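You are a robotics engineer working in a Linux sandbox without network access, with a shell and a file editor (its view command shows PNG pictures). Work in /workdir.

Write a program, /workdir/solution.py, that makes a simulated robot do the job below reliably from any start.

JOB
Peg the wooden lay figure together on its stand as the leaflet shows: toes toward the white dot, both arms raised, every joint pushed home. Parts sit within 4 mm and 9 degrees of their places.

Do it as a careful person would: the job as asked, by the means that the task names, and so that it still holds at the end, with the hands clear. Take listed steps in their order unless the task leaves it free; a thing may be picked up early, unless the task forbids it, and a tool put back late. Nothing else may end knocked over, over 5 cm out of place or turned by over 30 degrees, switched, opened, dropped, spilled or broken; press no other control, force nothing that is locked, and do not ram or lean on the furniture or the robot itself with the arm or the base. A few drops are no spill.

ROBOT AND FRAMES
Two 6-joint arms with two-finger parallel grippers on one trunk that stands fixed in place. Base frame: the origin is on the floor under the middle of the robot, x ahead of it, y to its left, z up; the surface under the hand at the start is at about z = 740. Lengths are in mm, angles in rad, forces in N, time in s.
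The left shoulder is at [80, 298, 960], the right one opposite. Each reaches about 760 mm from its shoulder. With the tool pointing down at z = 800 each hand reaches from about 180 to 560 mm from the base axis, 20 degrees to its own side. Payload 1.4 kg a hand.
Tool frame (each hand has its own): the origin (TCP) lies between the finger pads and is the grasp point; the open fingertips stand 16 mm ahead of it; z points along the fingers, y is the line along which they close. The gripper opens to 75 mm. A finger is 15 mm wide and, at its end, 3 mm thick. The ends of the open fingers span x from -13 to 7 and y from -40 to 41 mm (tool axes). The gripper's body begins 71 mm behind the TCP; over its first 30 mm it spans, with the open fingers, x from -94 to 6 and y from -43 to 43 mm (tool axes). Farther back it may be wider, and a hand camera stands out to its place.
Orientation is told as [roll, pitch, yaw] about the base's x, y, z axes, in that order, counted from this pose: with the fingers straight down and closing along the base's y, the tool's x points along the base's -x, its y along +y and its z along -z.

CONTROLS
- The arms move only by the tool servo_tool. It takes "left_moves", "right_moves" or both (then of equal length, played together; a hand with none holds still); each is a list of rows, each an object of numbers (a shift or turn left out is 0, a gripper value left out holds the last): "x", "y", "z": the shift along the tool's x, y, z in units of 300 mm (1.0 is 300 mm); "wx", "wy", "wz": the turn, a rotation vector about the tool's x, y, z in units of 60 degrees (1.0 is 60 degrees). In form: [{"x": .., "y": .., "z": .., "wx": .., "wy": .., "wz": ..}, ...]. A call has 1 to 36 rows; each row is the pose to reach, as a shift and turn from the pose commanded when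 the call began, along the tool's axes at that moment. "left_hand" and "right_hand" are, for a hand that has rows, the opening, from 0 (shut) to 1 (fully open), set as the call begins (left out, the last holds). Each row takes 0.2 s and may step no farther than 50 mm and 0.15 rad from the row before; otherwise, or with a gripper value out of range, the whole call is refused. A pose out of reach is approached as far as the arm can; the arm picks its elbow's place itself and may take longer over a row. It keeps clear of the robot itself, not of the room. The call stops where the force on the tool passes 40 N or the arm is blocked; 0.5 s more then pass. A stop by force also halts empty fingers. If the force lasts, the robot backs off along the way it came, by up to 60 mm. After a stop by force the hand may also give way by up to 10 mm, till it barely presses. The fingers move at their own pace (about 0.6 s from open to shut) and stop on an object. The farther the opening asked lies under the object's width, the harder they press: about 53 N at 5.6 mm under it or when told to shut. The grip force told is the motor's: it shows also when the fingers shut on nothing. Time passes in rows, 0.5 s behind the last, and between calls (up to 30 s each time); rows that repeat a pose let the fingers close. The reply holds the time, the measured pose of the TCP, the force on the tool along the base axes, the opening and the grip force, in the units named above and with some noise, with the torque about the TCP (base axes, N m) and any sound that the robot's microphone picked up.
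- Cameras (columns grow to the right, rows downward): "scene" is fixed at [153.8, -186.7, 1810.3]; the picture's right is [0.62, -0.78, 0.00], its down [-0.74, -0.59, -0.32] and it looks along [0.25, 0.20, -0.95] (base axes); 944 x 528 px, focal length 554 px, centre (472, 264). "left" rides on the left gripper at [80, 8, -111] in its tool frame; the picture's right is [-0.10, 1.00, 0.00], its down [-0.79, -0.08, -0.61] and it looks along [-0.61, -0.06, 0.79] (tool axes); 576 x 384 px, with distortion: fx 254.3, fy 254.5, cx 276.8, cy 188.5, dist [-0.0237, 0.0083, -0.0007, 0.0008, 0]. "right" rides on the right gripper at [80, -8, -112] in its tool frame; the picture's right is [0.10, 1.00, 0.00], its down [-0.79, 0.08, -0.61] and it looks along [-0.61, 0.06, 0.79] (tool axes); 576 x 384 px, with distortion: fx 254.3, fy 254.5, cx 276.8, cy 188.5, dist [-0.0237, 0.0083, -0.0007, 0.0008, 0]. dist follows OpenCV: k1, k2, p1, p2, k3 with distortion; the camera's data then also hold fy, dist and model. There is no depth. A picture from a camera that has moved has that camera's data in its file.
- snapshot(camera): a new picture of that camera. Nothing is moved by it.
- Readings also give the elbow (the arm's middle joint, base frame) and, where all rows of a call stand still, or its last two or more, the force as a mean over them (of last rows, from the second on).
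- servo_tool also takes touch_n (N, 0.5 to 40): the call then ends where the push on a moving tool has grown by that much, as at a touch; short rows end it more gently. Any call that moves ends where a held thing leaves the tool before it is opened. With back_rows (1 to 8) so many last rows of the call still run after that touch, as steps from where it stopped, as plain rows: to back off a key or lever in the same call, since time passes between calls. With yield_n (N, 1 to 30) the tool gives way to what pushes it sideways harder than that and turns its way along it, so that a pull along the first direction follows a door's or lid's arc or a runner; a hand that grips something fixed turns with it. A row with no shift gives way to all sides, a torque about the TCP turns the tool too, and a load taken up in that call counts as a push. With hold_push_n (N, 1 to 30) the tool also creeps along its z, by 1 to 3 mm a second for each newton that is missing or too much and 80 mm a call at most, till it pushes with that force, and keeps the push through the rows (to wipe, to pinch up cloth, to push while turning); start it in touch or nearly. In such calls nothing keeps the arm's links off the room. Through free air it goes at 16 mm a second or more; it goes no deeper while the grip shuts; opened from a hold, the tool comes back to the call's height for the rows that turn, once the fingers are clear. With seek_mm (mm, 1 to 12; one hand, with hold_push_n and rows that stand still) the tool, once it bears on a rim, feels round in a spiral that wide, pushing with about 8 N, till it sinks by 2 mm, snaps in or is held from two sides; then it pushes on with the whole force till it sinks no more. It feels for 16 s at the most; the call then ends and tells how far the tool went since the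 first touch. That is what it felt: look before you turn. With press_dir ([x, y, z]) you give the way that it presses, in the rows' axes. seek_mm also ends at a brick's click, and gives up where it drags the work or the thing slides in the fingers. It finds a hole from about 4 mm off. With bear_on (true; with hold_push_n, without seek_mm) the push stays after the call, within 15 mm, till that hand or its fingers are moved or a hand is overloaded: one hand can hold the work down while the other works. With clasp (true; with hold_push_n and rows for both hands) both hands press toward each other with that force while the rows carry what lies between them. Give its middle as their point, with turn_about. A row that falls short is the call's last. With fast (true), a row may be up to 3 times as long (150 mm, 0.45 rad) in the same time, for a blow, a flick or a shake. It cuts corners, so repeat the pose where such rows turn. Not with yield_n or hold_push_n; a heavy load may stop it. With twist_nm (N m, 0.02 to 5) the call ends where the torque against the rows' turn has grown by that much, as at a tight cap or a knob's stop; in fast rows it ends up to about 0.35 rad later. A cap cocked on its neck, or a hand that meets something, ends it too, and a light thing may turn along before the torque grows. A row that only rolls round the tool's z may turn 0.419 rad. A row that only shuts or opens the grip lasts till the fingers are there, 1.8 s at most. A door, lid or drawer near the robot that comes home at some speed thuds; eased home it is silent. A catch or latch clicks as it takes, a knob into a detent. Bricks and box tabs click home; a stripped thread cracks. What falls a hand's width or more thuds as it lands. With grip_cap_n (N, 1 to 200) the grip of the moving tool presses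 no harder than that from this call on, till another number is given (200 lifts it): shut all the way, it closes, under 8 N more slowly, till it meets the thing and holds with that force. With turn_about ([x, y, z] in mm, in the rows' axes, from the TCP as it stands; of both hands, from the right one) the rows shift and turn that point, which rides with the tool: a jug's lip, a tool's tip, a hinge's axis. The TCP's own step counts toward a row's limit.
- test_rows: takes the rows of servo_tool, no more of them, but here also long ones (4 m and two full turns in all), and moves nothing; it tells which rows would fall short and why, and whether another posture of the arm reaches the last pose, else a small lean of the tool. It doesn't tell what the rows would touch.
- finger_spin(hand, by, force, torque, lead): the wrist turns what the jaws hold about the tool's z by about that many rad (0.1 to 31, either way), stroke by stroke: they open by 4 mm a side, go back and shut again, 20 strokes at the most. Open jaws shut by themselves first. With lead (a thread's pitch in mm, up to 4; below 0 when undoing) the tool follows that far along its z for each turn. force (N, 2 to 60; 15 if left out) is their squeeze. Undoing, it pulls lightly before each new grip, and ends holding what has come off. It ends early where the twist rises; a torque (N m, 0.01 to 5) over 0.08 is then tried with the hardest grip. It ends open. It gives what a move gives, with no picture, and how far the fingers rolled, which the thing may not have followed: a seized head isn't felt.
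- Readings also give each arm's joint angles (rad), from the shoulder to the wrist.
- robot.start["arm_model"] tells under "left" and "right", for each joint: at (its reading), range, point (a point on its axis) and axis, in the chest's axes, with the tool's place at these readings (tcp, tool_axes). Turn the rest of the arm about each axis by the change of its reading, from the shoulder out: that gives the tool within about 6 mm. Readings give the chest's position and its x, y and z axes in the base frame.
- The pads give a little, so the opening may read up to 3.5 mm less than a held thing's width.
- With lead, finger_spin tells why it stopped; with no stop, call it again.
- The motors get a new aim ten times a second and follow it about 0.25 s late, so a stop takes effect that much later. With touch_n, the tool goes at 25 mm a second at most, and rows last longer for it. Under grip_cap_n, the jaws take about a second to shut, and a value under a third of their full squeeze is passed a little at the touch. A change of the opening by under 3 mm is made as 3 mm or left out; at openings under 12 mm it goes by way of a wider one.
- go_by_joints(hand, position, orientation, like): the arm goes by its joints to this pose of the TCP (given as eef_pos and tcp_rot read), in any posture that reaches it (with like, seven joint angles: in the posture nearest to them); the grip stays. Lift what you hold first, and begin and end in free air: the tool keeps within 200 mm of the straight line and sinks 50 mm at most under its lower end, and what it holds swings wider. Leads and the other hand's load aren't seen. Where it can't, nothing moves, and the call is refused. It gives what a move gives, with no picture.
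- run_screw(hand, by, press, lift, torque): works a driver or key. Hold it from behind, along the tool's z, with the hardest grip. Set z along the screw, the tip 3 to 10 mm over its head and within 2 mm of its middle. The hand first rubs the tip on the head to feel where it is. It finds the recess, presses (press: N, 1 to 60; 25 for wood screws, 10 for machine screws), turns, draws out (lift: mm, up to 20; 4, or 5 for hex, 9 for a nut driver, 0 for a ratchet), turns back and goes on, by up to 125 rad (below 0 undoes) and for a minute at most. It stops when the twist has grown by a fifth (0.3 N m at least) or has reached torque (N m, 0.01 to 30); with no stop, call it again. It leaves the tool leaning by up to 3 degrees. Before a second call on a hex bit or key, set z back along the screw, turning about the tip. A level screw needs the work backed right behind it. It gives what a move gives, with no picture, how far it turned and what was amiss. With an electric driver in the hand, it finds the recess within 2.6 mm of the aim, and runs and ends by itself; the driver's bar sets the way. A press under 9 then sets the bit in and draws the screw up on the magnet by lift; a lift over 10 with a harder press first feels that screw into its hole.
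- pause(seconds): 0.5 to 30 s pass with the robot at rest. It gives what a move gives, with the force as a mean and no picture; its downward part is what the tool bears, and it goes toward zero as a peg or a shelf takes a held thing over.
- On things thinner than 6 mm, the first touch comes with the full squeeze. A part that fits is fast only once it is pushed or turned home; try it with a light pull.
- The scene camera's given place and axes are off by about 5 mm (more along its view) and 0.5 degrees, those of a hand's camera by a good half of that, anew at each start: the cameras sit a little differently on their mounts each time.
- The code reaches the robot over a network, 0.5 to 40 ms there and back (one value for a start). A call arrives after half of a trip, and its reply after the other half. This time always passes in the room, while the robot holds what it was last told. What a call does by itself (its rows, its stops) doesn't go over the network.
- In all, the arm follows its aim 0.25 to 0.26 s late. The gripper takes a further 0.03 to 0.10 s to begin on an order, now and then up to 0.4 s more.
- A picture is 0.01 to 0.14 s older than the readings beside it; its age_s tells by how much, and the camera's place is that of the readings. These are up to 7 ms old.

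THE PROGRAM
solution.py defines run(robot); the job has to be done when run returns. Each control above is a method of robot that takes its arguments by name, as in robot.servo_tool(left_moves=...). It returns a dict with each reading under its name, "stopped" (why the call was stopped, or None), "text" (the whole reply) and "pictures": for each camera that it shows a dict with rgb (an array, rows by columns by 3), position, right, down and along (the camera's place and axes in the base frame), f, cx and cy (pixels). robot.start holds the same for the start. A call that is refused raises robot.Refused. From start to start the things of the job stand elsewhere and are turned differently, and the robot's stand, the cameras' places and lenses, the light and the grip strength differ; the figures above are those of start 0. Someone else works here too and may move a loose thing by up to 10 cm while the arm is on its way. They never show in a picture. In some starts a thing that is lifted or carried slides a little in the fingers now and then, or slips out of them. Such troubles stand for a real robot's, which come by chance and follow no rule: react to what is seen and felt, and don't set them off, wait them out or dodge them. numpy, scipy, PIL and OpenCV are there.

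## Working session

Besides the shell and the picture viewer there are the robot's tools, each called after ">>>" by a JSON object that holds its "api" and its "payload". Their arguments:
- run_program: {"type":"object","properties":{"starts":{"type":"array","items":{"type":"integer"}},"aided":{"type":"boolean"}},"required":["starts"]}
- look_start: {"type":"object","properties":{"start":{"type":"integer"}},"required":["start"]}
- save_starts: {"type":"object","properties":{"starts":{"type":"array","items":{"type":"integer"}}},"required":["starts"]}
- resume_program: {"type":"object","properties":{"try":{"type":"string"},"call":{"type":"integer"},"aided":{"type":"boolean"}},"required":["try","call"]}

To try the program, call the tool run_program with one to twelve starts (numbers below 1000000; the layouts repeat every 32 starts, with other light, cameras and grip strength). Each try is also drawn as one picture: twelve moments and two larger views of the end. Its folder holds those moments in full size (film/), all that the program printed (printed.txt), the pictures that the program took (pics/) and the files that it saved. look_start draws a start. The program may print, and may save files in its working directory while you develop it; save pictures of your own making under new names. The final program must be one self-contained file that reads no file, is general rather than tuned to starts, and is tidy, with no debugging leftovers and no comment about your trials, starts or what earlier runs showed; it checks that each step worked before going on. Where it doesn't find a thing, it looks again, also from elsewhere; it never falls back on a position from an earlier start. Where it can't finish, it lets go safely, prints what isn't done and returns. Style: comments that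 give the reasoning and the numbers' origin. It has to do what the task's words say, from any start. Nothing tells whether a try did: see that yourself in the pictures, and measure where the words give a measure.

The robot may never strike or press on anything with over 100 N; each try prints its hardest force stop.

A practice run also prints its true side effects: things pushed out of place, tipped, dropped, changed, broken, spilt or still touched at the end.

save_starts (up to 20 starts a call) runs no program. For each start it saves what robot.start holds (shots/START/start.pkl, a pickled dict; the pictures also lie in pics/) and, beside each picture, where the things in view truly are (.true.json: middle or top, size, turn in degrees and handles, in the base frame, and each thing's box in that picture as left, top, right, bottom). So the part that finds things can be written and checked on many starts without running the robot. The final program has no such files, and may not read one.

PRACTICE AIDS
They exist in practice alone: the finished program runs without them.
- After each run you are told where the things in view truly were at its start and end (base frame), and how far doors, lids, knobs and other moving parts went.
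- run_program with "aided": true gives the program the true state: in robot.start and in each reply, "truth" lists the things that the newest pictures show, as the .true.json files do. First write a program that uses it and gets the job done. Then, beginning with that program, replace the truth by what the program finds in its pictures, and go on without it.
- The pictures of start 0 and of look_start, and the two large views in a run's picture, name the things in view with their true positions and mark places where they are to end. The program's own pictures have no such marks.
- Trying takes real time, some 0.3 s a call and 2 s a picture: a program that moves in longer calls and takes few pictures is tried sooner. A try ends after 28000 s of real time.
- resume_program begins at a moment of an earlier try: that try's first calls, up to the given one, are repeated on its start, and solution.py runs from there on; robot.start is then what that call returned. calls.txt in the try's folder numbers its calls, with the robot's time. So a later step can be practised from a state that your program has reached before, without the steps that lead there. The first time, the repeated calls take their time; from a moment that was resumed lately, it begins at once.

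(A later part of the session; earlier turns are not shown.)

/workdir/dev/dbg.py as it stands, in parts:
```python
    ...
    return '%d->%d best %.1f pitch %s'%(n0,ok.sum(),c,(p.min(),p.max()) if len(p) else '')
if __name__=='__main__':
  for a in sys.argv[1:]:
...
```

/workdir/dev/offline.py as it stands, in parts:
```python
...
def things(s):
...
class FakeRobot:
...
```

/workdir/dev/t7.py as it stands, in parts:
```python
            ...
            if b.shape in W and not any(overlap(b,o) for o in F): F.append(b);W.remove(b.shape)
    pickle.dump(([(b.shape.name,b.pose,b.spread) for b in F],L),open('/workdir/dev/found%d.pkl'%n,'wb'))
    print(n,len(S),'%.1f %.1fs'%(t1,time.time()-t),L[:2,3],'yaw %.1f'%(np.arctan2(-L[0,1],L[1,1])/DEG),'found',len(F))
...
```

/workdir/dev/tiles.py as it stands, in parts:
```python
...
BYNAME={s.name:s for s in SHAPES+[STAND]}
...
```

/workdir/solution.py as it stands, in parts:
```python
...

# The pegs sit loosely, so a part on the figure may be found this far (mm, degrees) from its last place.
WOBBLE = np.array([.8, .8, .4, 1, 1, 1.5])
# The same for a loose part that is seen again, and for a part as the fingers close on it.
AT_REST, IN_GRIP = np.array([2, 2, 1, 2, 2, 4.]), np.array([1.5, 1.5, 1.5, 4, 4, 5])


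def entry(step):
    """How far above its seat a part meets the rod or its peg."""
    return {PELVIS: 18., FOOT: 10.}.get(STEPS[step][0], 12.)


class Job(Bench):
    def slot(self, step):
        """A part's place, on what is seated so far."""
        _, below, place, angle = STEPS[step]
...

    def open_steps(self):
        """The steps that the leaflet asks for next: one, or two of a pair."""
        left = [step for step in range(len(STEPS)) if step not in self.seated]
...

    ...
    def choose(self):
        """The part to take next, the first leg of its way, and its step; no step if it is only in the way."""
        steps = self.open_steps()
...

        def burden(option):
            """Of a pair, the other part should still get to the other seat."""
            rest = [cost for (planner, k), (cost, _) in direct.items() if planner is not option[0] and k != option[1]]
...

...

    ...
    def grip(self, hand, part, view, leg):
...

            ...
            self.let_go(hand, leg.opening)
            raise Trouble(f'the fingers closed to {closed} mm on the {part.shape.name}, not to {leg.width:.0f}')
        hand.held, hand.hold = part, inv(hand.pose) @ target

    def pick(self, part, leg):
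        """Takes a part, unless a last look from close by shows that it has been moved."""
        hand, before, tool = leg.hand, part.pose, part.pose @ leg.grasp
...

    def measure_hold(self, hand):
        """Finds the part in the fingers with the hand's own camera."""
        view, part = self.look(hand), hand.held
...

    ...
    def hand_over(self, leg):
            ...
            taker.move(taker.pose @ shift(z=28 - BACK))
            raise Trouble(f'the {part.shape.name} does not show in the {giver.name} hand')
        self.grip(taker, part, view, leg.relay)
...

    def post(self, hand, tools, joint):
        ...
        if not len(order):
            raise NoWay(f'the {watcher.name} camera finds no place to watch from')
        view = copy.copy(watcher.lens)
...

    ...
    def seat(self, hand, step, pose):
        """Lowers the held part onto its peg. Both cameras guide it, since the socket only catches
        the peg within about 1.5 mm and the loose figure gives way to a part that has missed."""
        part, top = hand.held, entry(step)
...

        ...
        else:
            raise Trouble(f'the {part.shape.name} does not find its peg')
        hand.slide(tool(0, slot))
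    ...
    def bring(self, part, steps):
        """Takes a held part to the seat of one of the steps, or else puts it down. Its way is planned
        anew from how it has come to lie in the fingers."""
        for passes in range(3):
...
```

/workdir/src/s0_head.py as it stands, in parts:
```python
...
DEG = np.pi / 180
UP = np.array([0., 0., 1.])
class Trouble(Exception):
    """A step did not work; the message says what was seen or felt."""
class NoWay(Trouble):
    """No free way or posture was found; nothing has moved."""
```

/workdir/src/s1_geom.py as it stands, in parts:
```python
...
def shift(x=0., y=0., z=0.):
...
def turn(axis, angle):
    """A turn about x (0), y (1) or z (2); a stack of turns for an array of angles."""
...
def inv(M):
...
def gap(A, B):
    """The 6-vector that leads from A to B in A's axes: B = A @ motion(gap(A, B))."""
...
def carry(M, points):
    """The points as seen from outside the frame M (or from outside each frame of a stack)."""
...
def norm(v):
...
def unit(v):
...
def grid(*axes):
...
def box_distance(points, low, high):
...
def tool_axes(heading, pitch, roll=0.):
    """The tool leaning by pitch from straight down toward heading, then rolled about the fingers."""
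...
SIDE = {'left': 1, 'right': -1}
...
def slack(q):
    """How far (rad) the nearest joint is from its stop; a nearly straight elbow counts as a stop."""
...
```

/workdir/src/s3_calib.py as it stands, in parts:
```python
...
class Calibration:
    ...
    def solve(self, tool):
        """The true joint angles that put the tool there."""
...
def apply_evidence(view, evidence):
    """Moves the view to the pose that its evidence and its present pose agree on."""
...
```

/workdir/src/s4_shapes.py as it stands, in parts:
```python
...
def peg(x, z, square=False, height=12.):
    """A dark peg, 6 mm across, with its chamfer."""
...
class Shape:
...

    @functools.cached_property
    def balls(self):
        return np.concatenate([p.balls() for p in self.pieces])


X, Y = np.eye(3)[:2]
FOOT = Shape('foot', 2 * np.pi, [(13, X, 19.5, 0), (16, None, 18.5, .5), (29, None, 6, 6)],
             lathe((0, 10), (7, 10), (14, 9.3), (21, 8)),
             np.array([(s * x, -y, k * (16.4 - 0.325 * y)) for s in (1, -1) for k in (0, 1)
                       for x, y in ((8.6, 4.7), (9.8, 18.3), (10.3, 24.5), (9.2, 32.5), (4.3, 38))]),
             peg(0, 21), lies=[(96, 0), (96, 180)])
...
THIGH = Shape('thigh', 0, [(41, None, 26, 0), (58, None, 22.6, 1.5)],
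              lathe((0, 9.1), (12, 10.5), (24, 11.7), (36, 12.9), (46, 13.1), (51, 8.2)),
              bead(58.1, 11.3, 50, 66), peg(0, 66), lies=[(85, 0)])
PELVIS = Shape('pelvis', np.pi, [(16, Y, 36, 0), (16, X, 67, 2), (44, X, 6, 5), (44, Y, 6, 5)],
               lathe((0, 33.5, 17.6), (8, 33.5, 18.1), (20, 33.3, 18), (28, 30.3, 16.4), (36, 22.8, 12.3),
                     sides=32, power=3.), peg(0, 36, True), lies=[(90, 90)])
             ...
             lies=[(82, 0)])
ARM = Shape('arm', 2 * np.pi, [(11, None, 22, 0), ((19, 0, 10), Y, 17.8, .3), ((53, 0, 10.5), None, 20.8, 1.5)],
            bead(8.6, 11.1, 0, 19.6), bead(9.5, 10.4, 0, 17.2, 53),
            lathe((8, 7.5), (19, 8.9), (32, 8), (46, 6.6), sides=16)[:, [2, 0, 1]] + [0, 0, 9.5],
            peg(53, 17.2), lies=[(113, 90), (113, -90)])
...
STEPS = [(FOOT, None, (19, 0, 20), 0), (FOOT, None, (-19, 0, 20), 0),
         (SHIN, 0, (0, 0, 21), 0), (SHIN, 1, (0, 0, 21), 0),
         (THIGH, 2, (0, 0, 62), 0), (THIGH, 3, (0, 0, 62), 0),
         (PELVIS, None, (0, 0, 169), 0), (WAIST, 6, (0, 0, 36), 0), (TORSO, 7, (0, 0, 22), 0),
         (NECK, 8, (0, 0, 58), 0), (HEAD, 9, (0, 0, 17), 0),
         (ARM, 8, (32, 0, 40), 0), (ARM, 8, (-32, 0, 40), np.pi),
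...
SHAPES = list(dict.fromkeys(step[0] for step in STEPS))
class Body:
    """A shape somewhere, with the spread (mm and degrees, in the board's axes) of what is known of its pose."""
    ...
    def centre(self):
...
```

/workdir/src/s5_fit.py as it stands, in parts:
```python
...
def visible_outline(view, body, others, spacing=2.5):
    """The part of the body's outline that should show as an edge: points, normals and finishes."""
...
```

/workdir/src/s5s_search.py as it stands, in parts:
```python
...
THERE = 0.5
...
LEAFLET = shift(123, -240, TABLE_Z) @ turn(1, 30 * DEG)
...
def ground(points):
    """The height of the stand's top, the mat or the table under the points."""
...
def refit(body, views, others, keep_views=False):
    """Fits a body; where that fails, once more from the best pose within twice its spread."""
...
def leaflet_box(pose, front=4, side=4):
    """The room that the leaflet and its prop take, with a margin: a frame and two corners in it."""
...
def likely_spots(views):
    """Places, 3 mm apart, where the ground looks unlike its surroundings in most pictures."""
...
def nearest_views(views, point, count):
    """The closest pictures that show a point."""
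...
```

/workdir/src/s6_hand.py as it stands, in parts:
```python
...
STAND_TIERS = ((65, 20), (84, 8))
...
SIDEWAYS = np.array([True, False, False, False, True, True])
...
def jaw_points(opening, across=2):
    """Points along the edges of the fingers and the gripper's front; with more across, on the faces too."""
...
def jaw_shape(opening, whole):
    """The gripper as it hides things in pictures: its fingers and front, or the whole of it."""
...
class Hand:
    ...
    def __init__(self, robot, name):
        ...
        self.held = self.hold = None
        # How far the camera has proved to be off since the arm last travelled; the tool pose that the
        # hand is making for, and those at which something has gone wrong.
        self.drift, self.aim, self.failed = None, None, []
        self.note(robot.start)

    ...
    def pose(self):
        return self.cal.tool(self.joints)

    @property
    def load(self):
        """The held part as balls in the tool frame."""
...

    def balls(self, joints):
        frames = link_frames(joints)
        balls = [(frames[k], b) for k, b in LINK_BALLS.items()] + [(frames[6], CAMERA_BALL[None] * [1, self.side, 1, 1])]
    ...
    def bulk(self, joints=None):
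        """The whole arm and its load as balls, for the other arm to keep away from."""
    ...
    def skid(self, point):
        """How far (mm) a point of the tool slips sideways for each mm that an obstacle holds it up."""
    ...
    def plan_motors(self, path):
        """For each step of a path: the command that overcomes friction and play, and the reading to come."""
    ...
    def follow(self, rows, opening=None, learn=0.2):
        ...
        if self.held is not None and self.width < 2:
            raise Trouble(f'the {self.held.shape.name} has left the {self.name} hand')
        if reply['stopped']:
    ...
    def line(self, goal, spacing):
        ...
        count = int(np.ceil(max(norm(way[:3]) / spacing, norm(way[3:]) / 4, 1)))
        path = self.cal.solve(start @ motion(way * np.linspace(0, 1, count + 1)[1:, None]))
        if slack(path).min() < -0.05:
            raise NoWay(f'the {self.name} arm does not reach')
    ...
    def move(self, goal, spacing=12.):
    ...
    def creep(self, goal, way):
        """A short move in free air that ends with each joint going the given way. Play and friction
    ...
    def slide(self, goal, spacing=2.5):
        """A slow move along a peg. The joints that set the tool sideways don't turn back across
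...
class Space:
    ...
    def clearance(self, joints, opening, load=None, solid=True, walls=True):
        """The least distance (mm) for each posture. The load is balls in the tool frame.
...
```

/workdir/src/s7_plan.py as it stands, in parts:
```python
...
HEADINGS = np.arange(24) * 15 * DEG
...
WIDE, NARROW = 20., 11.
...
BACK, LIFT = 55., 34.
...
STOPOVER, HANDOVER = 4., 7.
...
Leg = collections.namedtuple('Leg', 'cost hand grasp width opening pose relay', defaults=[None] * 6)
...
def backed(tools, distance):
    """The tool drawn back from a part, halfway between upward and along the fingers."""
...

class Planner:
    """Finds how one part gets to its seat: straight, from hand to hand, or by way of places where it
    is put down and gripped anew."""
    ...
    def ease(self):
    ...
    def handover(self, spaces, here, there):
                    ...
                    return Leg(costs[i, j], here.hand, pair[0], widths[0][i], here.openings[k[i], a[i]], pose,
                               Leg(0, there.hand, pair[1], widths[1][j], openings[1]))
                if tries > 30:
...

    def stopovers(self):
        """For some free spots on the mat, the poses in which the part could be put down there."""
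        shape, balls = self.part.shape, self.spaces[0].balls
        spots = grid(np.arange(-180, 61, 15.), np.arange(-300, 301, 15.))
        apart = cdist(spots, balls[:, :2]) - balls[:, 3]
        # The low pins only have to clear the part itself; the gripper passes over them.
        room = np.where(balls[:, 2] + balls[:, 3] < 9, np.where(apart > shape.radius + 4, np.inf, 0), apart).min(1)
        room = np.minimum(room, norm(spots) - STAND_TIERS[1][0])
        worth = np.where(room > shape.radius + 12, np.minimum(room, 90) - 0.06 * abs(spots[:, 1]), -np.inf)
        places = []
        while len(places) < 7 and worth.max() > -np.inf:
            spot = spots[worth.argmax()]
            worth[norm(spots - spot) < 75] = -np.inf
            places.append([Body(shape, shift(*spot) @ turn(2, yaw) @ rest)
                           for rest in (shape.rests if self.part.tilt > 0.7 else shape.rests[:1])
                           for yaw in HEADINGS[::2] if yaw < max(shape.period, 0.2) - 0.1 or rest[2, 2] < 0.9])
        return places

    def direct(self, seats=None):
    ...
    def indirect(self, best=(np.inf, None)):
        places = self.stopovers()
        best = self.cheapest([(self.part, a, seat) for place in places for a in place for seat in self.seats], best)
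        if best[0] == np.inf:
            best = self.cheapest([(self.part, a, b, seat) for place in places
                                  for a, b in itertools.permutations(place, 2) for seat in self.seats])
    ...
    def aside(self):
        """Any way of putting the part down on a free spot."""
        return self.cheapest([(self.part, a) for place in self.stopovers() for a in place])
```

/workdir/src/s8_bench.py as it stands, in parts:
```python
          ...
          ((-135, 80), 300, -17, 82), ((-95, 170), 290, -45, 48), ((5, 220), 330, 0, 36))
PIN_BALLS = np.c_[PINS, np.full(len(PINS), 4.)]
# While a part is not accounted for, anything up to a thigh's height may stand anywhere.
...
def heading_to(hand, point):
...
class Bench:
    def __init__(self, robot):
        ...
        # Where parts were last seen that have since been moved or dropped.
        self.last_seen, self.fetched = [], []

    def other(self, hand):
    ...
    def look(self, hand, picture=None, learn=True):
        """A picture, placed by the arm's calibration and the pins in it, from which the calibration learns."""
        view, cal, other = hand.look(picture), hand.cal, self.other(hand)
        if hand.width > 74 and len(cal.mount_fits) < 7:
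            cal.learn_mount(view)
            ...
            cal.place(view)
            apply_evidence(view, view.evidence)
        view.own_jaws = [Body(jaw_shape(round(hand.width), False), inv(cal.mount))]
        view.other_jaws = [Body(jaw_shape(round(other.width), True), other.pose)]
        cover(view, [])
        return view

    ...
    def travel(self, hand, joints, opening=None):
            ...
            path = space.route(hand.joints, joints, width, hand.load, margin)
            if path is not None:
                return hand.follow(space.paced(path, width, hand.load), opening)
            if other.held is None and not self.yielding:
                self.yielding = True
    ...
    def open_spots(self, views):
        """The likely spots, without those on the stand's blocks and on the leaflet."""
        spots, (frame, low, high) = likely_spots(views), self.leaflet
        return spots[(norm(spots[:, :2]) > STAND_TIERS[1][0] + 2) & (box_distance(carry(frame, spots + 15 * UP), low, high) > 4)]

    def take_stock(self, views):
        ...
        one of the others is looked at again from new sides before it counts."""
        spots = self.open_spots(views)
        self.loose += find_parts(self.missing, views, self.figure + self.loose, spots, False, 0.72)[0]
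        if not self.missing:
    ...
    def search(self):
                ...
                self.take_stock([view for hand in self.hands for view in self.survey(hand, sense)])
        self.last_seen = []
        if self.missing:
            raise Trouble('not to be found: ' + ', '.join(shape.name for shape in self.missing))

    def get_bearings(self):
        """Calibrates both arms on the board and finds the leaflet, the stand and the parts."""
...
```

View /workdir/runs/018_start9/film.png

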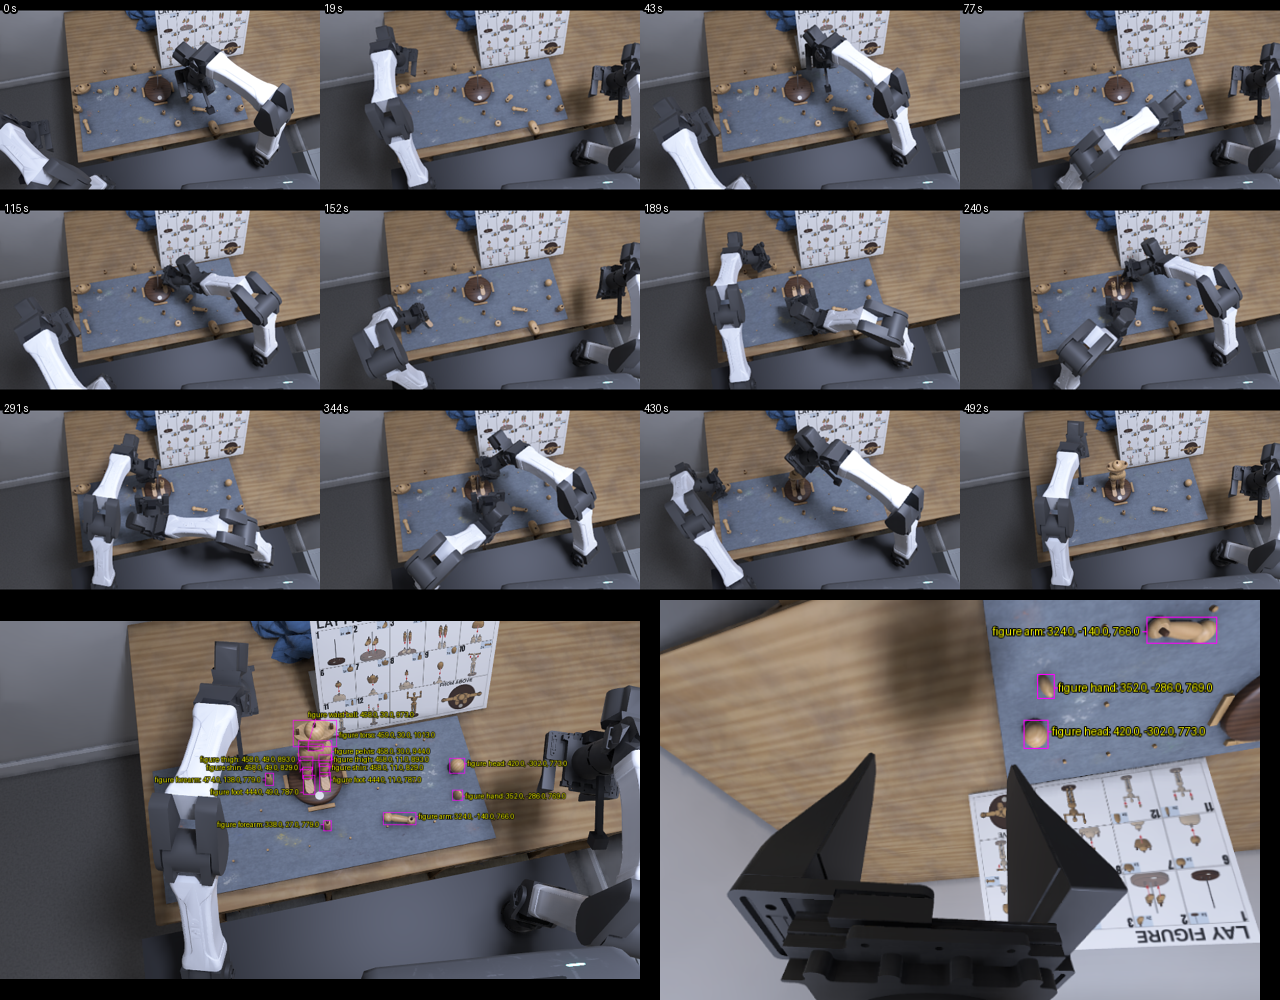

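```bash
cd /workdir; cat > dev/ed.py <<'E'
def sub(f,a,b,n=1):
    import glob
    f=glob.glob('/workdir/src/%s_*.py'%f)[0] if '/' not in f else f
    s=open(f).read();assert s.count(a)>=1,(f,a);assert n==0 or s.count(a)==n,(f,a,s.count(a));open(f,'w').write(s.replace(a,b))
E
python3 - <<'E'
exec(open('dev/ed.py').read())
sub('s4',"((53, 0, 10.5), None, 20.8, 1.5)],","((53, 0, 10.5), None, 20.8, 1.5),\n                               ((53, 0, 25), None, 6, 4)],")
sub('s6',"""        # How far the camera has proved to be off since the arm last travelled; the tool pose that the
        # hand is making for, and those at which something has gone wrong.
        self.drift, self.aim, self.failed = None, None, []
""","""        # What pictures have shown the calibration to miss in this posture, in the tool frame.
        self.drift = np.eye(4)
        # The tool pose that the hand is making for, and those at which something has gone wrong.
        self.aim, self.failed = None, []
""")
sub('s6',"        return self.cal.tool(self.joints)\n","        return self.cal.tool(self.joints) @ self.drift\n")
sub('s6',"""    def balls(self, joints):
""","""    def adopt(self, view):
        \"\"\"Takes the pose of the newest picture for the true one.\"\"\"
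        self.drift = inv(self.cal.tool(self.joints)) @ view.pose @ inv(self.cal.mount)

    def balls(self, joints):
""")
sub('s6',"[1:, None]))\n        if slack","[1:, None]) @ inv(self.drift))\n        if slack")
sub('s6',"raise Trouble(f'the {self.held.shape.name} has left","raise Slipped(f'the {self.held.shape.name} has left")
sub('s0','''nothing has moved."""
''','''nothing has moved."""


class Slipped(Trouble):
    """A part has left the fingers."""
''')
sub('s7','''    def stopovers(self):
        """For some free spots on the mat, the poses in which the part could be put down there."""
        shape, balls = self.part.shape, self.spaces[0].balls
        spots = grid(np.arange(-180, 61, 15.), np.arange(-300, 301, 15.))
        apart = cdist(spots, balls[:, :2]) - balls[:, 3]
        # The low pins only have to clear the part itself; the gripper passes over them.
        room = np.where(balls[:, 2] + balls[:, 3] < 9, np.where(apart > shape.radius + 4, np.inf, 0), apart).min(1)
        room = np.minimum(room, norm(spots) - STAND_TIERS[1][0])
        worth = np.where(room > shape.radius + 12, np.minimum(room, 90) - 0.06 * abs(spots[:, 1]), -np.inf)
        places = []
        while len(places) < 7 and worth.max() > -np.inf:
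            spot = spots[worth.argmax()]
            worth[norm(spots - spot) < 75] = -np.inf
            places.append([Body(shape, shift(*spot) @ turn(2, yaw) @ rest)
                           for rest in (shape.rests if self.part.tilt > 0.7 else shape.rests[:1])
                           for yaw in HEADINGS[::2] if yaw < max(shape.period, 0.2) - 0.1 or rest[2, 2] < 0.9])
        return places
''','''    @functools.cached_property
    def stopovers(self):
        """For some free spots on the mat, the poses in which the part could be put down there."""
        shape = self.part.shape
        return [[Body(shape, shift(*spot) @ turn(2, yaw) @ rest)
                 for rest in (shape.rests if self.part.tilt > 0.7 else shape.rests[:1])
                 for yaw in HEADINGS[::2] if yaw < max(shape.period, 0.2) - 0.1 or rest[2, 2] < 0.9]
                for spot in free_spots(self.spaces[0].balls, shape.radius)]
''')
sub('s7',"        places = self.stopovers()\n        best = self.cheapest([(self.part, a, seat) for place in places for","        best = self.cheapest([(self.part, a, seat) for place in self.stopovers for")
sub('s7',"(self.part, a, b, seat) for place in places","(self.part, a, b, seat) for place in self.stopovers")
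sub('s7',"self.stopovers() for a","self.stopovers for a")
sub('s7','''class Planner:
''','''def free_spots(balls, radius):
    """Up to seven places on the mat, well apart, with room for a part of that radius."""
    spots = grid(np.arange(-180, 61, 15.), np.arange(-300, 301, 15.))
    apart = cdist(spots, balls[:, :2]) - balls[:, 3]
    # The low pins only have to clear the part itself; the gripper passes over them.
    room = np.where(balls[:, 2] + balls[:, 3] < 9, np.where(apart > radius + 4, np.inf, 0), apart).min(1)
    room = np.minimum(room, norm(spots) - STAND_TIERS[1][0])
    worth = np.where(room > radius + 12, np.minimum(room, 90) - 0.06 * abs(spots[:, 1]), -np.inf)
    found = []
    while len(found) < 7 and worth.max() > -np.inf:
        found.append(spots[worth.argmax()])
        worth[norm(spots - found[-1]) < 75] = -np.inf
    return found


class Planner:
''')
sub('s8','''        self.last_seen, self.fetched = [], []
''','''        self.last_seen = []
''')
sub('s8','''        """A picture, placed by the arm's calibration and the pins in it, from which the calibration learns."""
''','''        """A picture, placed by the arm's calibration and the pins in it, from which the calibration
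        learns. Without learn it is placed by how far the arm has moved since the last one."""
''')
sub('s8','''            apply_evidence(view, view.evidence)
        view.own_jaws''','''            apply_evidence(view, view.evidence)
        if learn:
            hand.adopt(view)
        view.pose = hand.pose @ cal.mount
        view.own_jaws''')
sub('s8','''            if path is not None:
                return hand''','''            if path is not None:
                hand.drift = np.eye(4)
                return hand''')
sub('s8','''        """The likely spots, without those on the stand's blocks and on the leaflet."""
        spots, (frame, low, high) = likely_spots(views), self.leaflet
        return spots[(norm(spots[:, :2]) > STAND_TIERS[1][0] + 2) & (box_distance(carry(frame, spots + 15 * UP), low, high) > 4)]
''','''        """The likely spots, without those on the leaflet and on the stand's blocks, which look like parts."""
        spots, (frame, low, high) = likely_spots(views), self.leaflet
        out = norm(spots[:, :2])
        free = (out > STAND_TIERS[1][0] + 2) | (out < 56) & self.spilt
        return spots[free & (box_distance(carry(frame, spots + 15 * UP), low, high) > 4)]

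    def recount(self, views):
        """Strikes off the loose parts that the pictures no longer show where they were."""
        for part in list(self.loose):
            seen = Body(part.shape, part.pose, AT_REST)
            near = nearest_views(views, part.centre, 4)
            if len(near) > 1:
                refit(seen, near, [body for body in self.figure + self.loose if body is not part])
                if seen.points > 50 and seen.support < 0.4:
                    self.loose.remove(part)
                    self.last_seen.append(part.centre)
''')
sub('s8','''        spots = self.open_spots(views)
        self.loose +=''','''        self.recount(views)
        spots = self.open_spots(views)
        self.loose +=''')
sub('s8','''        self.last_seen = []

    def other''','''        self.last_seen = []
        # Once a part has fallen, it may lie on the stand or lean on something.
        self.spilt = False

    def other''')
sub('s8','''PIN_BALLS = np.c_''','''# The pegs sit loosely, so a part on the figure may be found this far (mm, degrees) from its last place.
WOBBLE = np.array([.8, .8, .4, 1, 1, 1.5])
# The same for a loose part that is seen again, and for a part as the fingers close on it.
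AT_REST, IN_GRIP = np.array([2, 2, 1, 2, 2, 4.]), np.array([1.5, 1.5, 1.5, 4, 4, 5])
PIN_BALLS = np.c_''')
E
cat > src/s9_job.py <<'E'
# ---------------------------------------------------------------------------------------------
# Handling parts: taking, passing, putting down and pegging on
# ---------------------------------------------------------------------------------------------

# How far (mm, degrees) a held part may be from where it is expected: after a long way, after a short one.
ARRIVED, NUDGED = np.array([2, 2, 2, 2.5, 2.5, 3]), np.array([1.5, 1.5, 1.5, 1, 1, 2])


def entry(step):
    """How far above its seat a part meets the rod or its peg."""
    return {PELVIS: 18., FOOT: 10., ARM: 13.}.get(STEPS[step][0], 12.)


class Handling(Bench):
    def slot(self, step):
        """A part's place, on what is seated so far."""
        _, below, place, angle = STEPS[step]
        base = self.stand.pose if below is None else self.seated[below].pose if below in self.seated else self.slot(below)
        return base @ shift(*place) @ turn(2, angle)

    def sight_part(self, hand, part, learn):
        """Finds a part anew in one picture, and with it the hand's own place."""
        view, part.spread = self.look(hand, learn=learn), AT_REST
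        refit(part, [view], self.loose + self.figure, keep_views=True)
        hand.adopt(view)

    def measure_hold(self, hand):
        """Finds the part in the fingers with the hand's own camera."""
        view, part = self.look(hand), hand.held
        view.cov = np.eye(6) * 1e-6
        part.pose, part.spread = hand.pose @ hand.hold, IN_GRIP
        refit(part, [view], self.figure)
        hand.hold = inv(hand.pose) @ part.pose

    def observe(self, part, spread, arrived=(), earlier=()):
        """Fits a part and the figure near it to a picture from each hand; some have only just arrived."""
        views = {hand: self.look(hand, learn=hand in arrived) for hand in self.hands}
        for view in views.values():
            view.cov = view.cov + np.diag([.5, .5, .5, .1, .1, .1]) ** 2
        holder = next((hand for hand in self.hands if hand.held is part), None)
        if holder:
            part.pose = holder.pose @ holder.hold
        part.spread = np.array(spread, float)
        near = [body for body in self.figure if body is not part and norm(body.centre - part.centre) < body.shape.radius + 130]
        fit([part] + near, [*views.values(), *earlier], self.loose + [body for body in self.figure if body not in near + [part]],
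            (8, 5, 3.5, 2.5, 1.5, 1.5) if arrived else (5, 3, 1.5, 1.5), keep_views=True)
        for hand, view in views.items():
            hand.adopt(view)
        if holder:
            holder.hold = inv(holder.pose) @ part.pose
        return views

    def drawn_back(self, hand, tool, distance):
        """The way to a part and from it: along the fingers while the other hand holds it, else slanting up."""
        return tool @ shift(z=-distance) if self.other(hand).held else backed(tool, distance)

    def grip(self, hand, part, leg):
        hand.move(self.drawn_back(hand, part.pose @ leg.grasp, 12))
        self.sight_part(hand, part, False)
        hand.move(part.pose @ leg.grasp, 6)
        hand.set_opening(0)
        # The pads give by up to 3.5 mm.
        if not max(leg.width - 4.5, 2) < hand.width < leg.width + 3:
            closed = hand.width
            self.let_go(hand, leg.opening)
            raise Trouble(f'the fingers closed to {closed} mm on the {part.shape.name}, not to {leg.width:.0f}')
        hand.held, hand.hold = part, inv(hand.pose) @ part.pose

    def let_go(self, hand, opening=None):
        hand.held = None
        hand.set_opening(min(opening or hand.width + 1.5 + NARROW, 75))
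        hand.move(self.drawn_back(hand, hand.pose, BACK), 10)

    def pick(self, part, leg):
        """Takes a part, unless a last look from close by shows that it has been moved."""
        hand, before = leg.hand, part.pose
        tool = hand.aim = part.pose @ leg.grasp
        self.make_room(hand, [tool, backed(tool, BACK), shift(z=LIFT) @ tool])
        self.travel(hand, hand.cal.solve(backed(tool, BACK)), leg.opening)
        self.sight_part(hand, part, True)
        moved = gap(before, part.pose)
        if part.support > THERE and (norm(moved[:3]) > 6 or norm(moved[3:]) > 12):
            return False
        self.loose.remove(part)
        self.last_seen = [part.centre]
        if part.support <= THERE:
            hand.failed.append(tool)
            return False
        self.grip(hand, part, leg)
        hand.move(shift(z=LIFT) @ hand.pose)
        self.measure_hold(hand)
        return True

    def put_down(self, hand, pose):
        part = hand.held
        tool = hand.aim = pose @ inv(hand.hold)
        self.make_room(hand, [tool, backed(tool, BACK), shift(z=LIFT) @ tool])
        self.travel(hand, hand.cal.solve(shift(z=LIFT) @ tool))
        self.measure_hold(hand)
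        hand.move(shift(z=6) @ pose @ inv(hand.hold))
        hand.slide(pose @ inv(hand.hold))
        part.pose = pose
        self.last_seen = [part.centre]
        self.let_go(hand)
        self.sight_part(hand, part, False)
        if part.support > THERE:
            self.loose.append(part)

    def lay_aside(self, hand):
        """Lets a part go 3 mm above a free spot, however it may then come to lie."""
        points = np.r_[jaw_points(hand.width), carry(hand.hold, hand.held.shape.corners)]
        space = self.space(hand, alone=True)
        for spot, pitch in itertools.product(free_spots(space.balls, hand.held.shape.radius), (0, .4, .8)):
            tool = shift(*spot) @ tool_axes(heading_to(hand, np.r_[spot, 0]), pitch)
            tools = np.array([shift(z=z - carry(tool, points)[:, 2].min()) @ tool for z in (3, LIFT)])
            joints = hand.cal.solve(tools)
            if slack(joints).min() > 0.08 and space.clearance(joints, hand.width + NARROW, hand.load).min() > 1:
                with contextlib.suppress(NoWay):
                    self.make_room(hand, tools)
                    self.travel(hand, joints[1])
                    hand.move(tools[0], 5)
                    self.last_seen = [tools[0, :3, 3]]
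                    return self.let_go(hand)
        raise Trouble(f'the {hand.held.shape.name} can be put down nowhere')

    def hand_over(self, leg):
        giver, taker, part = leg.hand, leg.relay.hand, leg.hand.held
        taker.aim = leg.relay.seat @ leg.relay.grasp
        self.make_room(giver, [leg.pose @ inv(giver.hold)])
        self.travel(giver, giver.cal.solve(leg.pose @ inv(giver.hold)))
        self.travel(taker, taker.cal.solve(leg.pose @ leg.relay.grasp @ shift(z=-BACK)), leg.relay.opening)
        self.observe(part, 1.5 * ARRIVED, self.hands)
        taker.move(part.pose @ leg.relay.grasp @ shift(z=-28))
        self.observe(part, NUDGED)
        if part.support < THERE:
            taker.move(taker.pose @ shift(z=28 - BACK))
            raise Trouble(f'the {part.shape.name} does not show in the {giver.name} hand')
        self.grip(taker, part, leg.relay)
        self.let_go(giver)
        self.measure_hold(taker)

    def telling(self, view, part, joint):
        """How much a picture tells about a joint: it takes outline points on both sides of it."""
        near = [body for body in self.figure if norm(body.centre - joint) < body.shape.radius + 30]
        seen = [carry(body.pose, visible_outline(view, body, [part] + self.figure + self.loose)[0]) for body in [part] + near]
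        above, *below = [(norm(points - joint) < 45).sum() for points in seen]
        return 1 / (1 / (above + .1) + 1 / (sum(below) + .1))

    def post(self, hand, tools, joint, eye):
        """A posture from which the other hand's camera sees a joint across the line of sight from eye."""
        watcher, part = self.other(hand), Body(hand.held.shape, tools[0] @ hand.hold)
        space = self.space(watcher, alone=True)
        space.balls = np.concatenate([space.balls] + [hand.bulk(q) + [0, 0, 0, 5] for q in hand.cal.solve(tools)])
        swing, dip, distance = grid(np.arange(-70, 71, 10), (-10, 0, 10, 20, 30, 42), (190, 225, 265, 310)).T
        heading = heading_to(watcher, joint) + swing * DEG
        poses = sight(watcher, joint, distance, heading, dip * DEG, 15 * DEG)
        joints = watcher.cal.solve(poses)
        known = unit((joint - eye)[:2])
        across = abs(np.cos(heading) * known[1] - np.sin(heading) * known[0])
        merits = (across + .1) * np.cos(dip * DEG) / distance / (1 + 0.1 * norm(joints - watcher.joints))
        order = np.argsort(-merits)
        order = order[slack(joints[order]) > 0.08][:200]
        order = order[space.clearance(joints[order], 75) > 16][:30]
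        if not len(order):
            raise NoWay(f'the {watcher.name} camera finds no place to watch from')
        view = copy.copy(watcher.lens)
        view.own_jaws = [Body(jaw_shape(75, False), inv(watcher.cal.mount))]
        view.other_jaws = [Body(jaw_shape(round(hand.width), True), tools[0])]

        def worth(k):
            view.pose = poses[k] @ watcher.cal.mount
            return merits[k] * np.sqrt(self.telling(view, part, joint))

        return joints[max(order, key=worth)]

    def seat(self, hand, step, pose):
        """Lowers the held part onto its peg. Both cameras guide it, since the socket only catches
        the peg within about 1.5 mm and the loose figure gives way to a part that has missed."""
        part, watcher, top = hand.held, self.other(hand), entry(step)
        twist, joint = turn(2, gap(self.slot(step), pose)[5] * DEG), self.slot(step)[:3, 3] + top * UP

        def tool(z, slot=None):
            return (self.slot(step) if slot is None else slot) @ shift(z=z) @ twist @ inv(hand.hold)

        def error():
            return gap(self.slot(step), part.pose @ inv(twist))

        def line_up(second_look):
            """Hovers over the peg until the pictures show the part in line with it."""
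            for k in range(5):
                hand.creep(shift(*short) @ tool(top + 4), way)
                views = self.observe(part, NUDGED)
                # One camera alone can't tell how far the peg is; then it looks from two places.
                if k == 0 and (second_look or self.telling(views[hand], part, joint) < 8):
                    with contextlib.suppress(NoWay):
                        self.travel(watcher, self.post(hand, tools, joint, views[watcher].pose[:3, 3]), 75)
                        self.observe(part, ARRIVED, [watcher], [views[watcher]])
                miss = error()
                if norm(miss[:2] - (short @ self.slot(step)[:3, :3])[:2]) < 1 and norm(miss[3:5]) < 1.5 and \
                        (abs(miss[5]) < 2.5 or not part.shape.period):
                    break

        def thread(slot):
            """Goes 5 mm down the peg, and tells whether the part has come along."""
            resting, lean = [body.pose for body in self.figure], short
            for _ in range(3 if rigid else 1):
                hand.slide(shift(*lean) @ tool(top - 5, slot))
                self.observe(part, NUDGED)
                miss = error()
                if miss[2] < top - 2.7:
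                    break
                off = slot[:3, :2] @ miss[:2]
                lean = lean - off * min(1.3, 3 / norm(off))
            for body, rest in zip(self.figure, resting):
                body.pose = rest
            return miss[2] < top - 2.7

        # Legs and arms come in from the outside, away from the rod and the head.
        aside = shift(*10 * unit(joint[:2]) * (10 < norm(joint[:2]) < 50))
        tools = np.array([tool(top + 4), tool(0), aside @ tool(top + 14), backed(tool(0), BACK)])
        hand.aim = tools[1]
        post = self.post(hand, tools, joint, (tools[0] @ hand.cal.mount)[:3, 3])
        self.make_room(hand, tools)
        self.travel(hand, hand.cal.solve(tools[2]))
        self.travel(watcher, post, 75)
        self.observe(part, ARRIVED, self.hands)
        way = np.where(SIDEWAYS, np.where(hand.reading[6:] < 0, -1, 1), np.sign(np.subtract(*hand.cal.solve(tools[1::-1]))))
        # A part that is held up slips outward, and it jams on the near side of the chamfer. So it aims short.
        rigid = STEPS[step][1] is None
        short = np.r_[-(0.9 if rigid else 0.5) * hand.skid(joint), 0]
        for attempt in range(6):
            line_up(attempt in (2, 4))
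            slot = self.slot(step)
            if thread(slot):
                break
            hand.slide(tool(top + 7), 4)
        else:
            raise Trouble(f'the {part.shape.name} does not find its peg')
        hand.slide(tool(0, slot))
        part.pose, self.seated[step] = slot, part
        self.let_go(hand)
        self.observe(part, (1, 1, 2, 1.5, 1.5, 3))
        if not self.is_home(step):
            raise Trouble(f'the {part.shape.name} does not show in its place')

    def is_home(self, step):
        """Whether a part, as last fitted, sits well inside the 4 mm and 9 degrees that are allowed."""
        part = self.seated[step]
        miss, part.spread = gap(self.slot(step), part.pose), WOBBLE
        if part.shape.period < np.pi:
            # Its own turn tells nothing, or too little; what goes on top follows the figure's.
            part.pose, part.spread, miss[5] = part.pose @ turn(2, -miss[5] * DEG), WOBBLE * [1, 1, 1, 1, 1, .01], 0
        return part.support > THERE and norm(miss[:3]) < 2.7 and norm(miss[3:]) < 7


E
cat > src/s9z_run.py <<'E'
# ---------------------------------------------------------------------------------------------
# The job
# ---------------------------------------------------------------------------------------------

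class Job(Handling):
    def __init__(self, robot):
        super().__init__(robot)
        # Whether the figure has to be looked over, and the parts that were weighed for fetching early.
        self.in_doubt, self.weighed = False, []

    def open_steps(self):
        """The steps that the leaflet asks for next: one, or two of a pair."""
        left = [step for step in range(len(STEPS)) if step not in self.seated]
        return [step for step in left if STEPS[step][0] is STEPS[left[0]][0]]

    def planner(self, part, steps, without=()):
        return Planner([self.space(hand, [part, *without], True) for hand in self.hands], part,
                       [Body(part.shape, self.slot(step)) for step in steps])

    def way_aside(self, part):
        planner = self.planner(part, [])
        chain = planner.aside()[1]
        return chain and planner.leg(*chain, True)

    def early(self):
        """A part so close behind the stand that the figure would bar the way to it, and its way out."""
        for part in self.loose:
            if part.centre[0] > 0 and norm(part.centre[:2]) < 230 and self.weighed.count(part) < 2:
                last = max(step for step in range(len(STEPS)) if STEPS[step][0] is part.shape)
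                figure = [Body(STEPS[step][0], self.slot(step)).balls for step in range(last)]
                spaces = [self.space(hand, [part], True) for hand in self.hands]
                for space in spaces:
                    space.balls = np.concatenate([space.balls] + figure)
                self.weighed.append(part)
                if Planner(spaces, part, []).ease() > 8 and (leg := self.way_aside(part)):
                    return part, leg, []
                self.weighed.append(part)
        return None

    def choose(self):
        """The part to take next, the first leg of its way, and its step; no step if it is only in the way."""
        steps = self.open_steps()
        parts = [part for part in self.loose if part.shape is STEPS[steps[0]][0]]
        # One that rests on the figure without being home comes first.
        parts = [part for part in parts if any(norm(part.pose[:3, 3] - self.slot(step)[:3, 3]) < 25 for step in steps)] or parts
        planners = [self.planner(part, steps) for part in parts]
        direct = {(planner, k): planner.direct([seat]) for planner in planners for k, seat in enumerate(planner.seats)}

        def burden(option):
            """Of a pair, the other part should still get to the other seat."""
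            rest = [cost for (planner, k), (cost, _) in direct.items() if planner is not option[0] and k != option[1]]
            return direct[option][0] + 0.7 * min(rest + [12])

        planner, k = min(direct, key=burden)
        cost, chain = direct[planner, k]
        if cost > 2 * STOPOVER:
            for other in planners:
                found = other.indirect((cost, chain))
                if found[0] < cost:
                    (cost, chain), planner = found, other
        if chain:
            return planner.part, planner.leg(*chain[:2], True), [steps[planner.seats.index(chain[-1])]]
        for part in parts:
            for neighbour in sorted(self.loose, key=lambda body: norm(body.centre - part.centre))[1:4]:
                if self.planner(part, [], [neighbour]).ease() < np.inf and (leg := self.way_aside(neighbour)):
                    return neighbour, leg, []
        # They may not lie quite as they seemed to, so they are looked for anew.
        self.loose = [part for part in self.loose if part not in parts]
        self.last_seen = [part.centre for part in parts]
        raise NoWay(f'no grasp gets the {parts[0].shape.name} to its place')

    def bring(self, part, steps):
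        """Takes a held part to the seat of one of the steps, or else puts it down. Its way is planned
        anew from how it has come to lie in the fingers."""
        for passes in range(3):
            planner = self.planner(part, steps if passes < 2 else [])
            cost, chain = planner.direct()
            if planner.seats and cost > 2 * STOPOVER:
                cost, chain = planner.indirect((cost, chain))
            chain = chain or planner.aside()[1]
            if chain is None:
                return self.lay_aside(planner.holder)
            leg = planner.leg(*chain[:2], True)
            if leg.relay:
                self.hand_over(leg)
            elif chain[1] in planner.seats:
                self.seat(leg.hand, steps[planner.seats.index(chain[1])], leg.pose)
                self.in_doubt |= not self.open_steps()
                return
            else:
                return self.put_down(leg.hand, leg.pose)

    def review(self):
        """Looks the figure over. A part that a second, closer look also shows out of its place
        counts as loose again, unless another one rests on it."""
        top = max(body.centre[2] for body in self.figure)
        views = [view for z in np.arange(top - 50, 0, -170) for view in self.inspect(z * UP, 3, (230, 270, 310), (5, 20, 35))]
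        fit(self.figure, views, self.loose, keep_views=True)
        for step in sorted(self.seated, reverse=True):
            part = self.seated[step]
            if self.is_home(step) or any(STEPS[above][1] == step or STEPS[above][0] is PELVIS and part.shape is THIGH
                                         for above in self.seated):
                continue
            close = self.inspect(part.centre, 3, (170, 210, 250), (0, 15, 30, 45))
            fit([body for body in self.figure if body is not part], close, self.loose + [part], keep_views=True)
            part.spread = np.array([2, 2, 4, 4, 4, 8.])
            refit(part, close + views, self.figure + self.loose)
            if not self.is_home(step):
                del self.seated[step]
                self.loose += [part] * int(part.support > THERE)
                self.last_seen.append(part.centre)
                self.spilt = True
        self.in_doubt = False

    def advance(self):
        """Does the one thing that is due next."""
        held = [hand.held for hand in self.hands if hand.held]
        if held:
            self.bring(held[0], [step for step in self.open_steps() if STEPS[step][0] is held[0].shape])
        elif self.in_doubt:
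            self.review()
        elif self.missing:
            self.search()
        else:
            part, leg, steps = self.early() or self.choose()
            if self.pick(part, leg):
                self.bring(part, steps)

    def recover(self, trouble):
        """Notes what has gone wrong where, and gets the hands out of tight places."""
        for hand in self.hands:
            if hand.held and hand.width < 2:
                self.last_seen, hand.held, self.spilt = [hand.pose[:3, 3]], None, True
            elif hand.aim is not None and not isinstance(trouble, Slipped):
                hand.failed.append(hand.aim)
            if not isinstance(trouble, NoWay):
                self.in_doubt |= bool(self.seated) and norm(hand.pose[:2, 3]) < 200
        for hand in self.hands:
            if self.space(hand).clearance(hand.joints[None], hand.width, hand.load)[0] < 8:
                with contextlib.suppress(Trouble):
                    hand.move(shift(z=22) @ hand.pose if hand.held else self.drawn_back(hand, hand.pose, 35), 6)

    def assemble(self):
        """A smooth run takes some 25 rounds and no setback; the limits keep a hopeless one from going on."""
        self.get_bearings()
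        setbacks = collections.Counter()
        for _ in range(100):
            if not self.open_steps() and not self.in_doubt:
                return
            try:
                self.advance()
            except Trouble as trouble:
                print(f'Setback: {trouble}.')
                self.recover(trouble)
                setbacks[len(self.seated)] += 1
                if setbacks[len(self.seated)] > 8:
                    return
            for hand in self.hands:
                hand.aim = None

    def finish(self):
        """Puts down what is still held, takes the hands clear and says how things stand."""
        for hand in self.hands:
            if hand.held:
                with contextlib.suppress(Trouble):
                    self.lay_aside(hand)
        for hand in self.hands:
            with contextlib.suppress(Trouble):
                self.park(hand)
        undone = [STEPS[step][0].name for step in range(len(STEPS)) if step not in self.seated or not self.is_home(step)]
        print('Not done, or not seen to be home: ' + ', '.join(undone) + '.' if undone else 'The figure is complete.')


def run(robot):
    job = Job(robot)
    try:
        job.assemble()
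    except Trouble as trouble:
        print(f'Giving up: {trouble}.')
    job.finish()


E
python3 - <<'E'
exec(open('/workdir/dev/ed.py').read())
sub('s7',"Leg(0, there.hand, pair[1], widths[1][j], openings[1]))","Leg(0, there.hand, pair[1], widths[1][j], openings[1], there.body.pose @ turn(2, -turns[j])))")
sub('s9',"leg.relay.seat @","leg.relay.pose @")
E
cat > dev/sim.py <<'E'
"""kinematic dry run of the planning with perfect sight"""
exec(open('/workdir/dev/offline.py').read())
import resource
CEN={'foot':(0,-14,16.5),'arm':(26.2,0,14.5)};BYNAME={s.name:s for s in SHAPES}
STANDS={0:(508,80),1:(610,80),2:(560,80),3:(560,80),8:(560,80),4:(460,80),5:(410,-70),6:(410,80),7:(500,-20),9:(460,30),10:(560,-120),11:(560,-20),14:(560,-20),12:(510,80),15:(510,80),13:(510,20)}
class R:
    start=FakeRobot.start
class DHand(Hand):
    rows=0
    def follow(s,rows,opening=None,learn=0):
        DHand.rows+=len(rows)+3.5;s.reading=s.plan_motors(np.array(rows))[1]
        if opening is not None: s.width=opening
    def set_opening(s,o): DHand.rows+=5;s.width=o or s.want-1.5
class Dry(Job):
    def look(s,h,picture=None,learn=True):
        v=copy.copy(h.lens);v.pose=h.pose@h.cal.mount;o=s.other(h)
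        v.own_jaws = [Body(jaw_shape(round(h.width), False), inv(h.cal.mount))];v.other_jaws = [Body(jaw_shape(round(o.width), True), o.pose)];return v
    def grip(s,hand,part,leg):
        G=leg.grasp;hand.want=leg.width;s.log.append('%s%s%.0f%s'%(part.shape.name[:4],hand.name[0].upper(),np.degrees(np.arctan2(-G[2,0],-G[2,2])),'p' if leg.width<7 else ''));Job.grip(s,hand,part,leg)
    def put_down(s,h,b): s.log[-1]+='(down)';return Job.put_down(s,h,b)
    def lay_aside(s,h): 
        s.log[-1]+='(LAY)';p=h.held;Job.lay_aside(s,h);p.pose=shift(*s.last_seen[0][:2])@p.shape.rests[-1];s.loose.append(p)
    def hand_over(s,leg): s.log[-1]+='(over)';return Job.hand_over(s,leg)
    def observe(s,part,spread,arrived=(),earlier=()):
        if earlier: s.log[-1]+='(2nd)'
        return Job.observe(s,part,spread,arrived,earlier)
    def get_bearings(s): pass
    def search(s): raise SystemExit
    def recover(s,t): s.log.append('\n   !!%s\n'%t);Job.recover(s,t)
def fit(bodies,*a,**k):
    for b in bodies: b.support=1
def scene(n,o=None,seed=None):
    o=np.array([*(STANDS[n] if o is None else o),751.]);o0=np.array([*STANDS[n],751.])
    s=Dry(R);s.log=[];s.hands=[DHand(R,x) for x in SIDE]
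    for h in s.hands: h.cal.first_root=shift(60-o[0],300*h.side-o[1],209);h.reading=h.plan_motors(s.parking(h)[None])[1]
    if os.path.exists('/workdir/dev/found%d.pkl'%n):
        F,L=pickle.load(open('/workdir/dev/found%d.pkl'%n,'rb'));s.leaflet=leaflet_box(L);s.loose=[Body(BYNAME[a],b,c) for a,b,c in F];return s,o
    s.leaflet=leaflet_box(LEAFLET)
    for t in things(n):
        if t['name'][7:] in BYNAME:
            sh=BYNAME[t['name'][7:]];c=np.array(t['centre'])-o0
            s.loose.append(Body(sh,shift(c[0],c[1],ground(c))@turn(2,t['yaw']*DEG)@sh.rests[t['tilt']>60]))
    rng=np.random.default_rng(n)
    while s.missing:
        c=rng.uniform([-200,-350],[80,350]);sh=s.missing[0]
        if min(norm(p.centre[:2]-c) for p in s.loose)>60 and norm(c)>120: s.loose.append(Body(sh,shift(*c)@turn(2,c[0])@sh.rests[0]))
    return s,o
if __name__=='__main__':
  _p=print
  def print(*a,**k): pass
  for n in map(int,sys.argv[1:]):
    s,o=scene(n);t=time.time();DHand.rows=0
    try: s.assemble();s.finish()
    except SystemExit: pass
    _p(n,o[:2],'n',len(s.seated),'cpu %.0f robot %.0f MB %d'%(time.time()-t,DHand.rows*.2,resource.getrusage(0).ru_maxrss//1024),' '.join(s.log),flush=True)
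E
(python3 dev/sim.py 0 2 4 6 8 10 12 14 > /tmp/a.txt 2>&1 &  python3 dev/sim.py 1 3 5 7 9 11 13 15 > /tmp/b.txt 2>&1; wait); cat /tmp/a.txt /tmp/b.txt
```

```text
0 [508.  80.] n 17 cpu 42 robot 554 MB 214 footL60p footL60p shinR60 shinL53 thigL53 thigR53 pelvR53 waisL53 torsL53 neckL45 headR60 armL53(2nd) armR53(2nd) foreL53 foreL53 handL45 handL60
2 [560.  80.] n 8 cpu 32 robot 255 MB 292 footL53p footL0(down) footR60p shinL60 shinR60 thigR60 thigL53 pelvL45 waisL45 
   !!no grasp gets the torso to its place

4 [460.  80.] n 17 cpu 55 robot 576 MB 321 footL53p footR53p shinR53 shinL53 thigR45 thigL45 pelvL53 waisR53 torsL45 neckL45 headR53 armR53(2nd) armL45(2nd) foreL45 foreL53 handL45 handL112(down) handL98
6 [410.  80.] n 17 cpu 70 robot 642 MB 406 footL53p footR0(down) footR53p shinR53 shinL53 thigR53 thigL105(down) thigL83 pelvR-15(down) pelvR45 waisR53 torsL45 neckL45 headR45 armR45(2nd) armL53(2nd) foreL45 foreR53 handL38 handR60
8 [560.  80.] n 1 cpu 82 robot 35 MB 406 footL60p 
   !!the right arm finds no free way
 
   !!the left arm finds no free way
 
   !!the left arm finds no free way
 
   !!the right arm finds no free way
 
   !!the right arm finds no free way
 
   !!the left arm finds no free way
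 
   !!the left arm finds no free way
 
   !!the right arm finds no free way
 
   !!the left arm finds no free way

10 [ 560. -120.] n 17 cpu 35 robot 562 MB 406 footR60p footL15(down) footL60p shinR60 shinL60 thigR53 thigL53 pelvR-7(down) pelvR53 waisR53 torsL68 neckR53p headR53 armR53p armL53p foreR53 foreR60 handR53 handR53
12 [510.  80.] n 17 cpu 37 robot 548 MB 406 footL53p(2nd) footR0(down) footR60p shinR60 shinL53 thigL45 thigR53 pelvL53 waisR53 torsL53 neckL45 headL45 armL53(2nd) armR60p foreL53 foreL53 handL53 handL53
14 [560. -20.] n 17 cpu 45 robot 554 MB 406 footL60p(2nd) footR60p shinL60 shinR60 thigR45 thigL135(down) thigL83 pelvL53 waisR53 torsL68 neckR53 headR53 armR53p armL53p foreR53 foreL53 handR53 handL45(down) handL53
1 [610.  80.] n 16 cpu 74 robot 459 MB 217 footL53p footL45(down) footR60p shinL60 shinR60 thigL60 thigR60 pelvL45 waisL53 torsL60 neckL53 headL60 armL60p armL23(over) armR83 foreL53 foreR60 handL53 
   !!no grasp gets the hand to its place

3 [560.  80.] n 17 cpu 32 robot 500 MB 250 footL53p footR60p shinL60 shinR53 thigL45 thigR60 pelvR60p waisL45 torsL60 neckL53 headL53 armR53p armL53p foreL45 foreR60 handL53 handR60
5 [410. -70.] n 17 cpu 60 robot 603 MB 276 footR53p footL53p shinR60 shinL53 thigL53 thigR53 pelvR-7(down) pelvR45 waisR53 torsL98p neckL45 headR45 armR53(2nd) armR38 foreR53 foreL45 handL45 handR0(down) handR45
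7 [500. -20.] n 17 cpu 74 robot 575 MB 317 footR53p footR60p 
   !!the left camera finds no place to watch from
 
   !!the left camera finds no place to watch from
(down) footL60p shinL53 shinR53 thigL45 thigR45 pelvL53 waisR53 torsL60 neckL53 headR53 armR53(2nd) armL0(down) armL53(2nd) foreL53 foreR53 handL53 handL-7(down) handR53
9 [460.  30.] n 17 cpu 44 robot 561 MB 366 footR53p footL53p shinL53 shinR53 thigL60 thigR53 pelvR-30(down) pelvR53 waisR45 torsL45 neckL45 headR45 armL45(2nd) armR53(2nd) foreL53 foreL53 handR45 handL53
11 [560. -20.] n 17 cpu 30 robot 531 MB 366 footR60p footL4(down) footL60p shinL60 shinR60 thigL53 thigR53 pelvR45 waisR53 torsL60 neckR53 headR53 armL53p armR53p foreR53 foreL60 handR53 handL53
13 [510.  20.] n 12 cpu 42 robot 380 MB 396 footR60p footL53p shinL60 shinR53 thigR53 thigL45 pelvL45 waisR53 torsL45 neckL53 headL53 armR53(2nd) armL38(over) armR83p 
   !!the left camera finds no place to watch from
 
   !!the left camera finds no place to watch from
 
   !!the left camera finds no place to watch from
 
   !!the left camera finds no place to watch from
 
   !!the left camera finds no place to watch from
 
   !!the left camera finds no place to watch from
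 
   !!the left camera finds no place to watch from
 
   !!the left camera finds no place to watch from
 
   !!the left camera finds no place to watch from
(LAY)
15 [510.  80.] n 17 cpu 65 robot 578 MB 434 footR60p footL53p shinL60 shinR60 thigL60 thigR60 pelvR53 waisL53 torsL60 neckL45 headL53 armR53(2nd) armL38p(down) armL53(2nd) foreL53 foreR60 handL45 handL53
```

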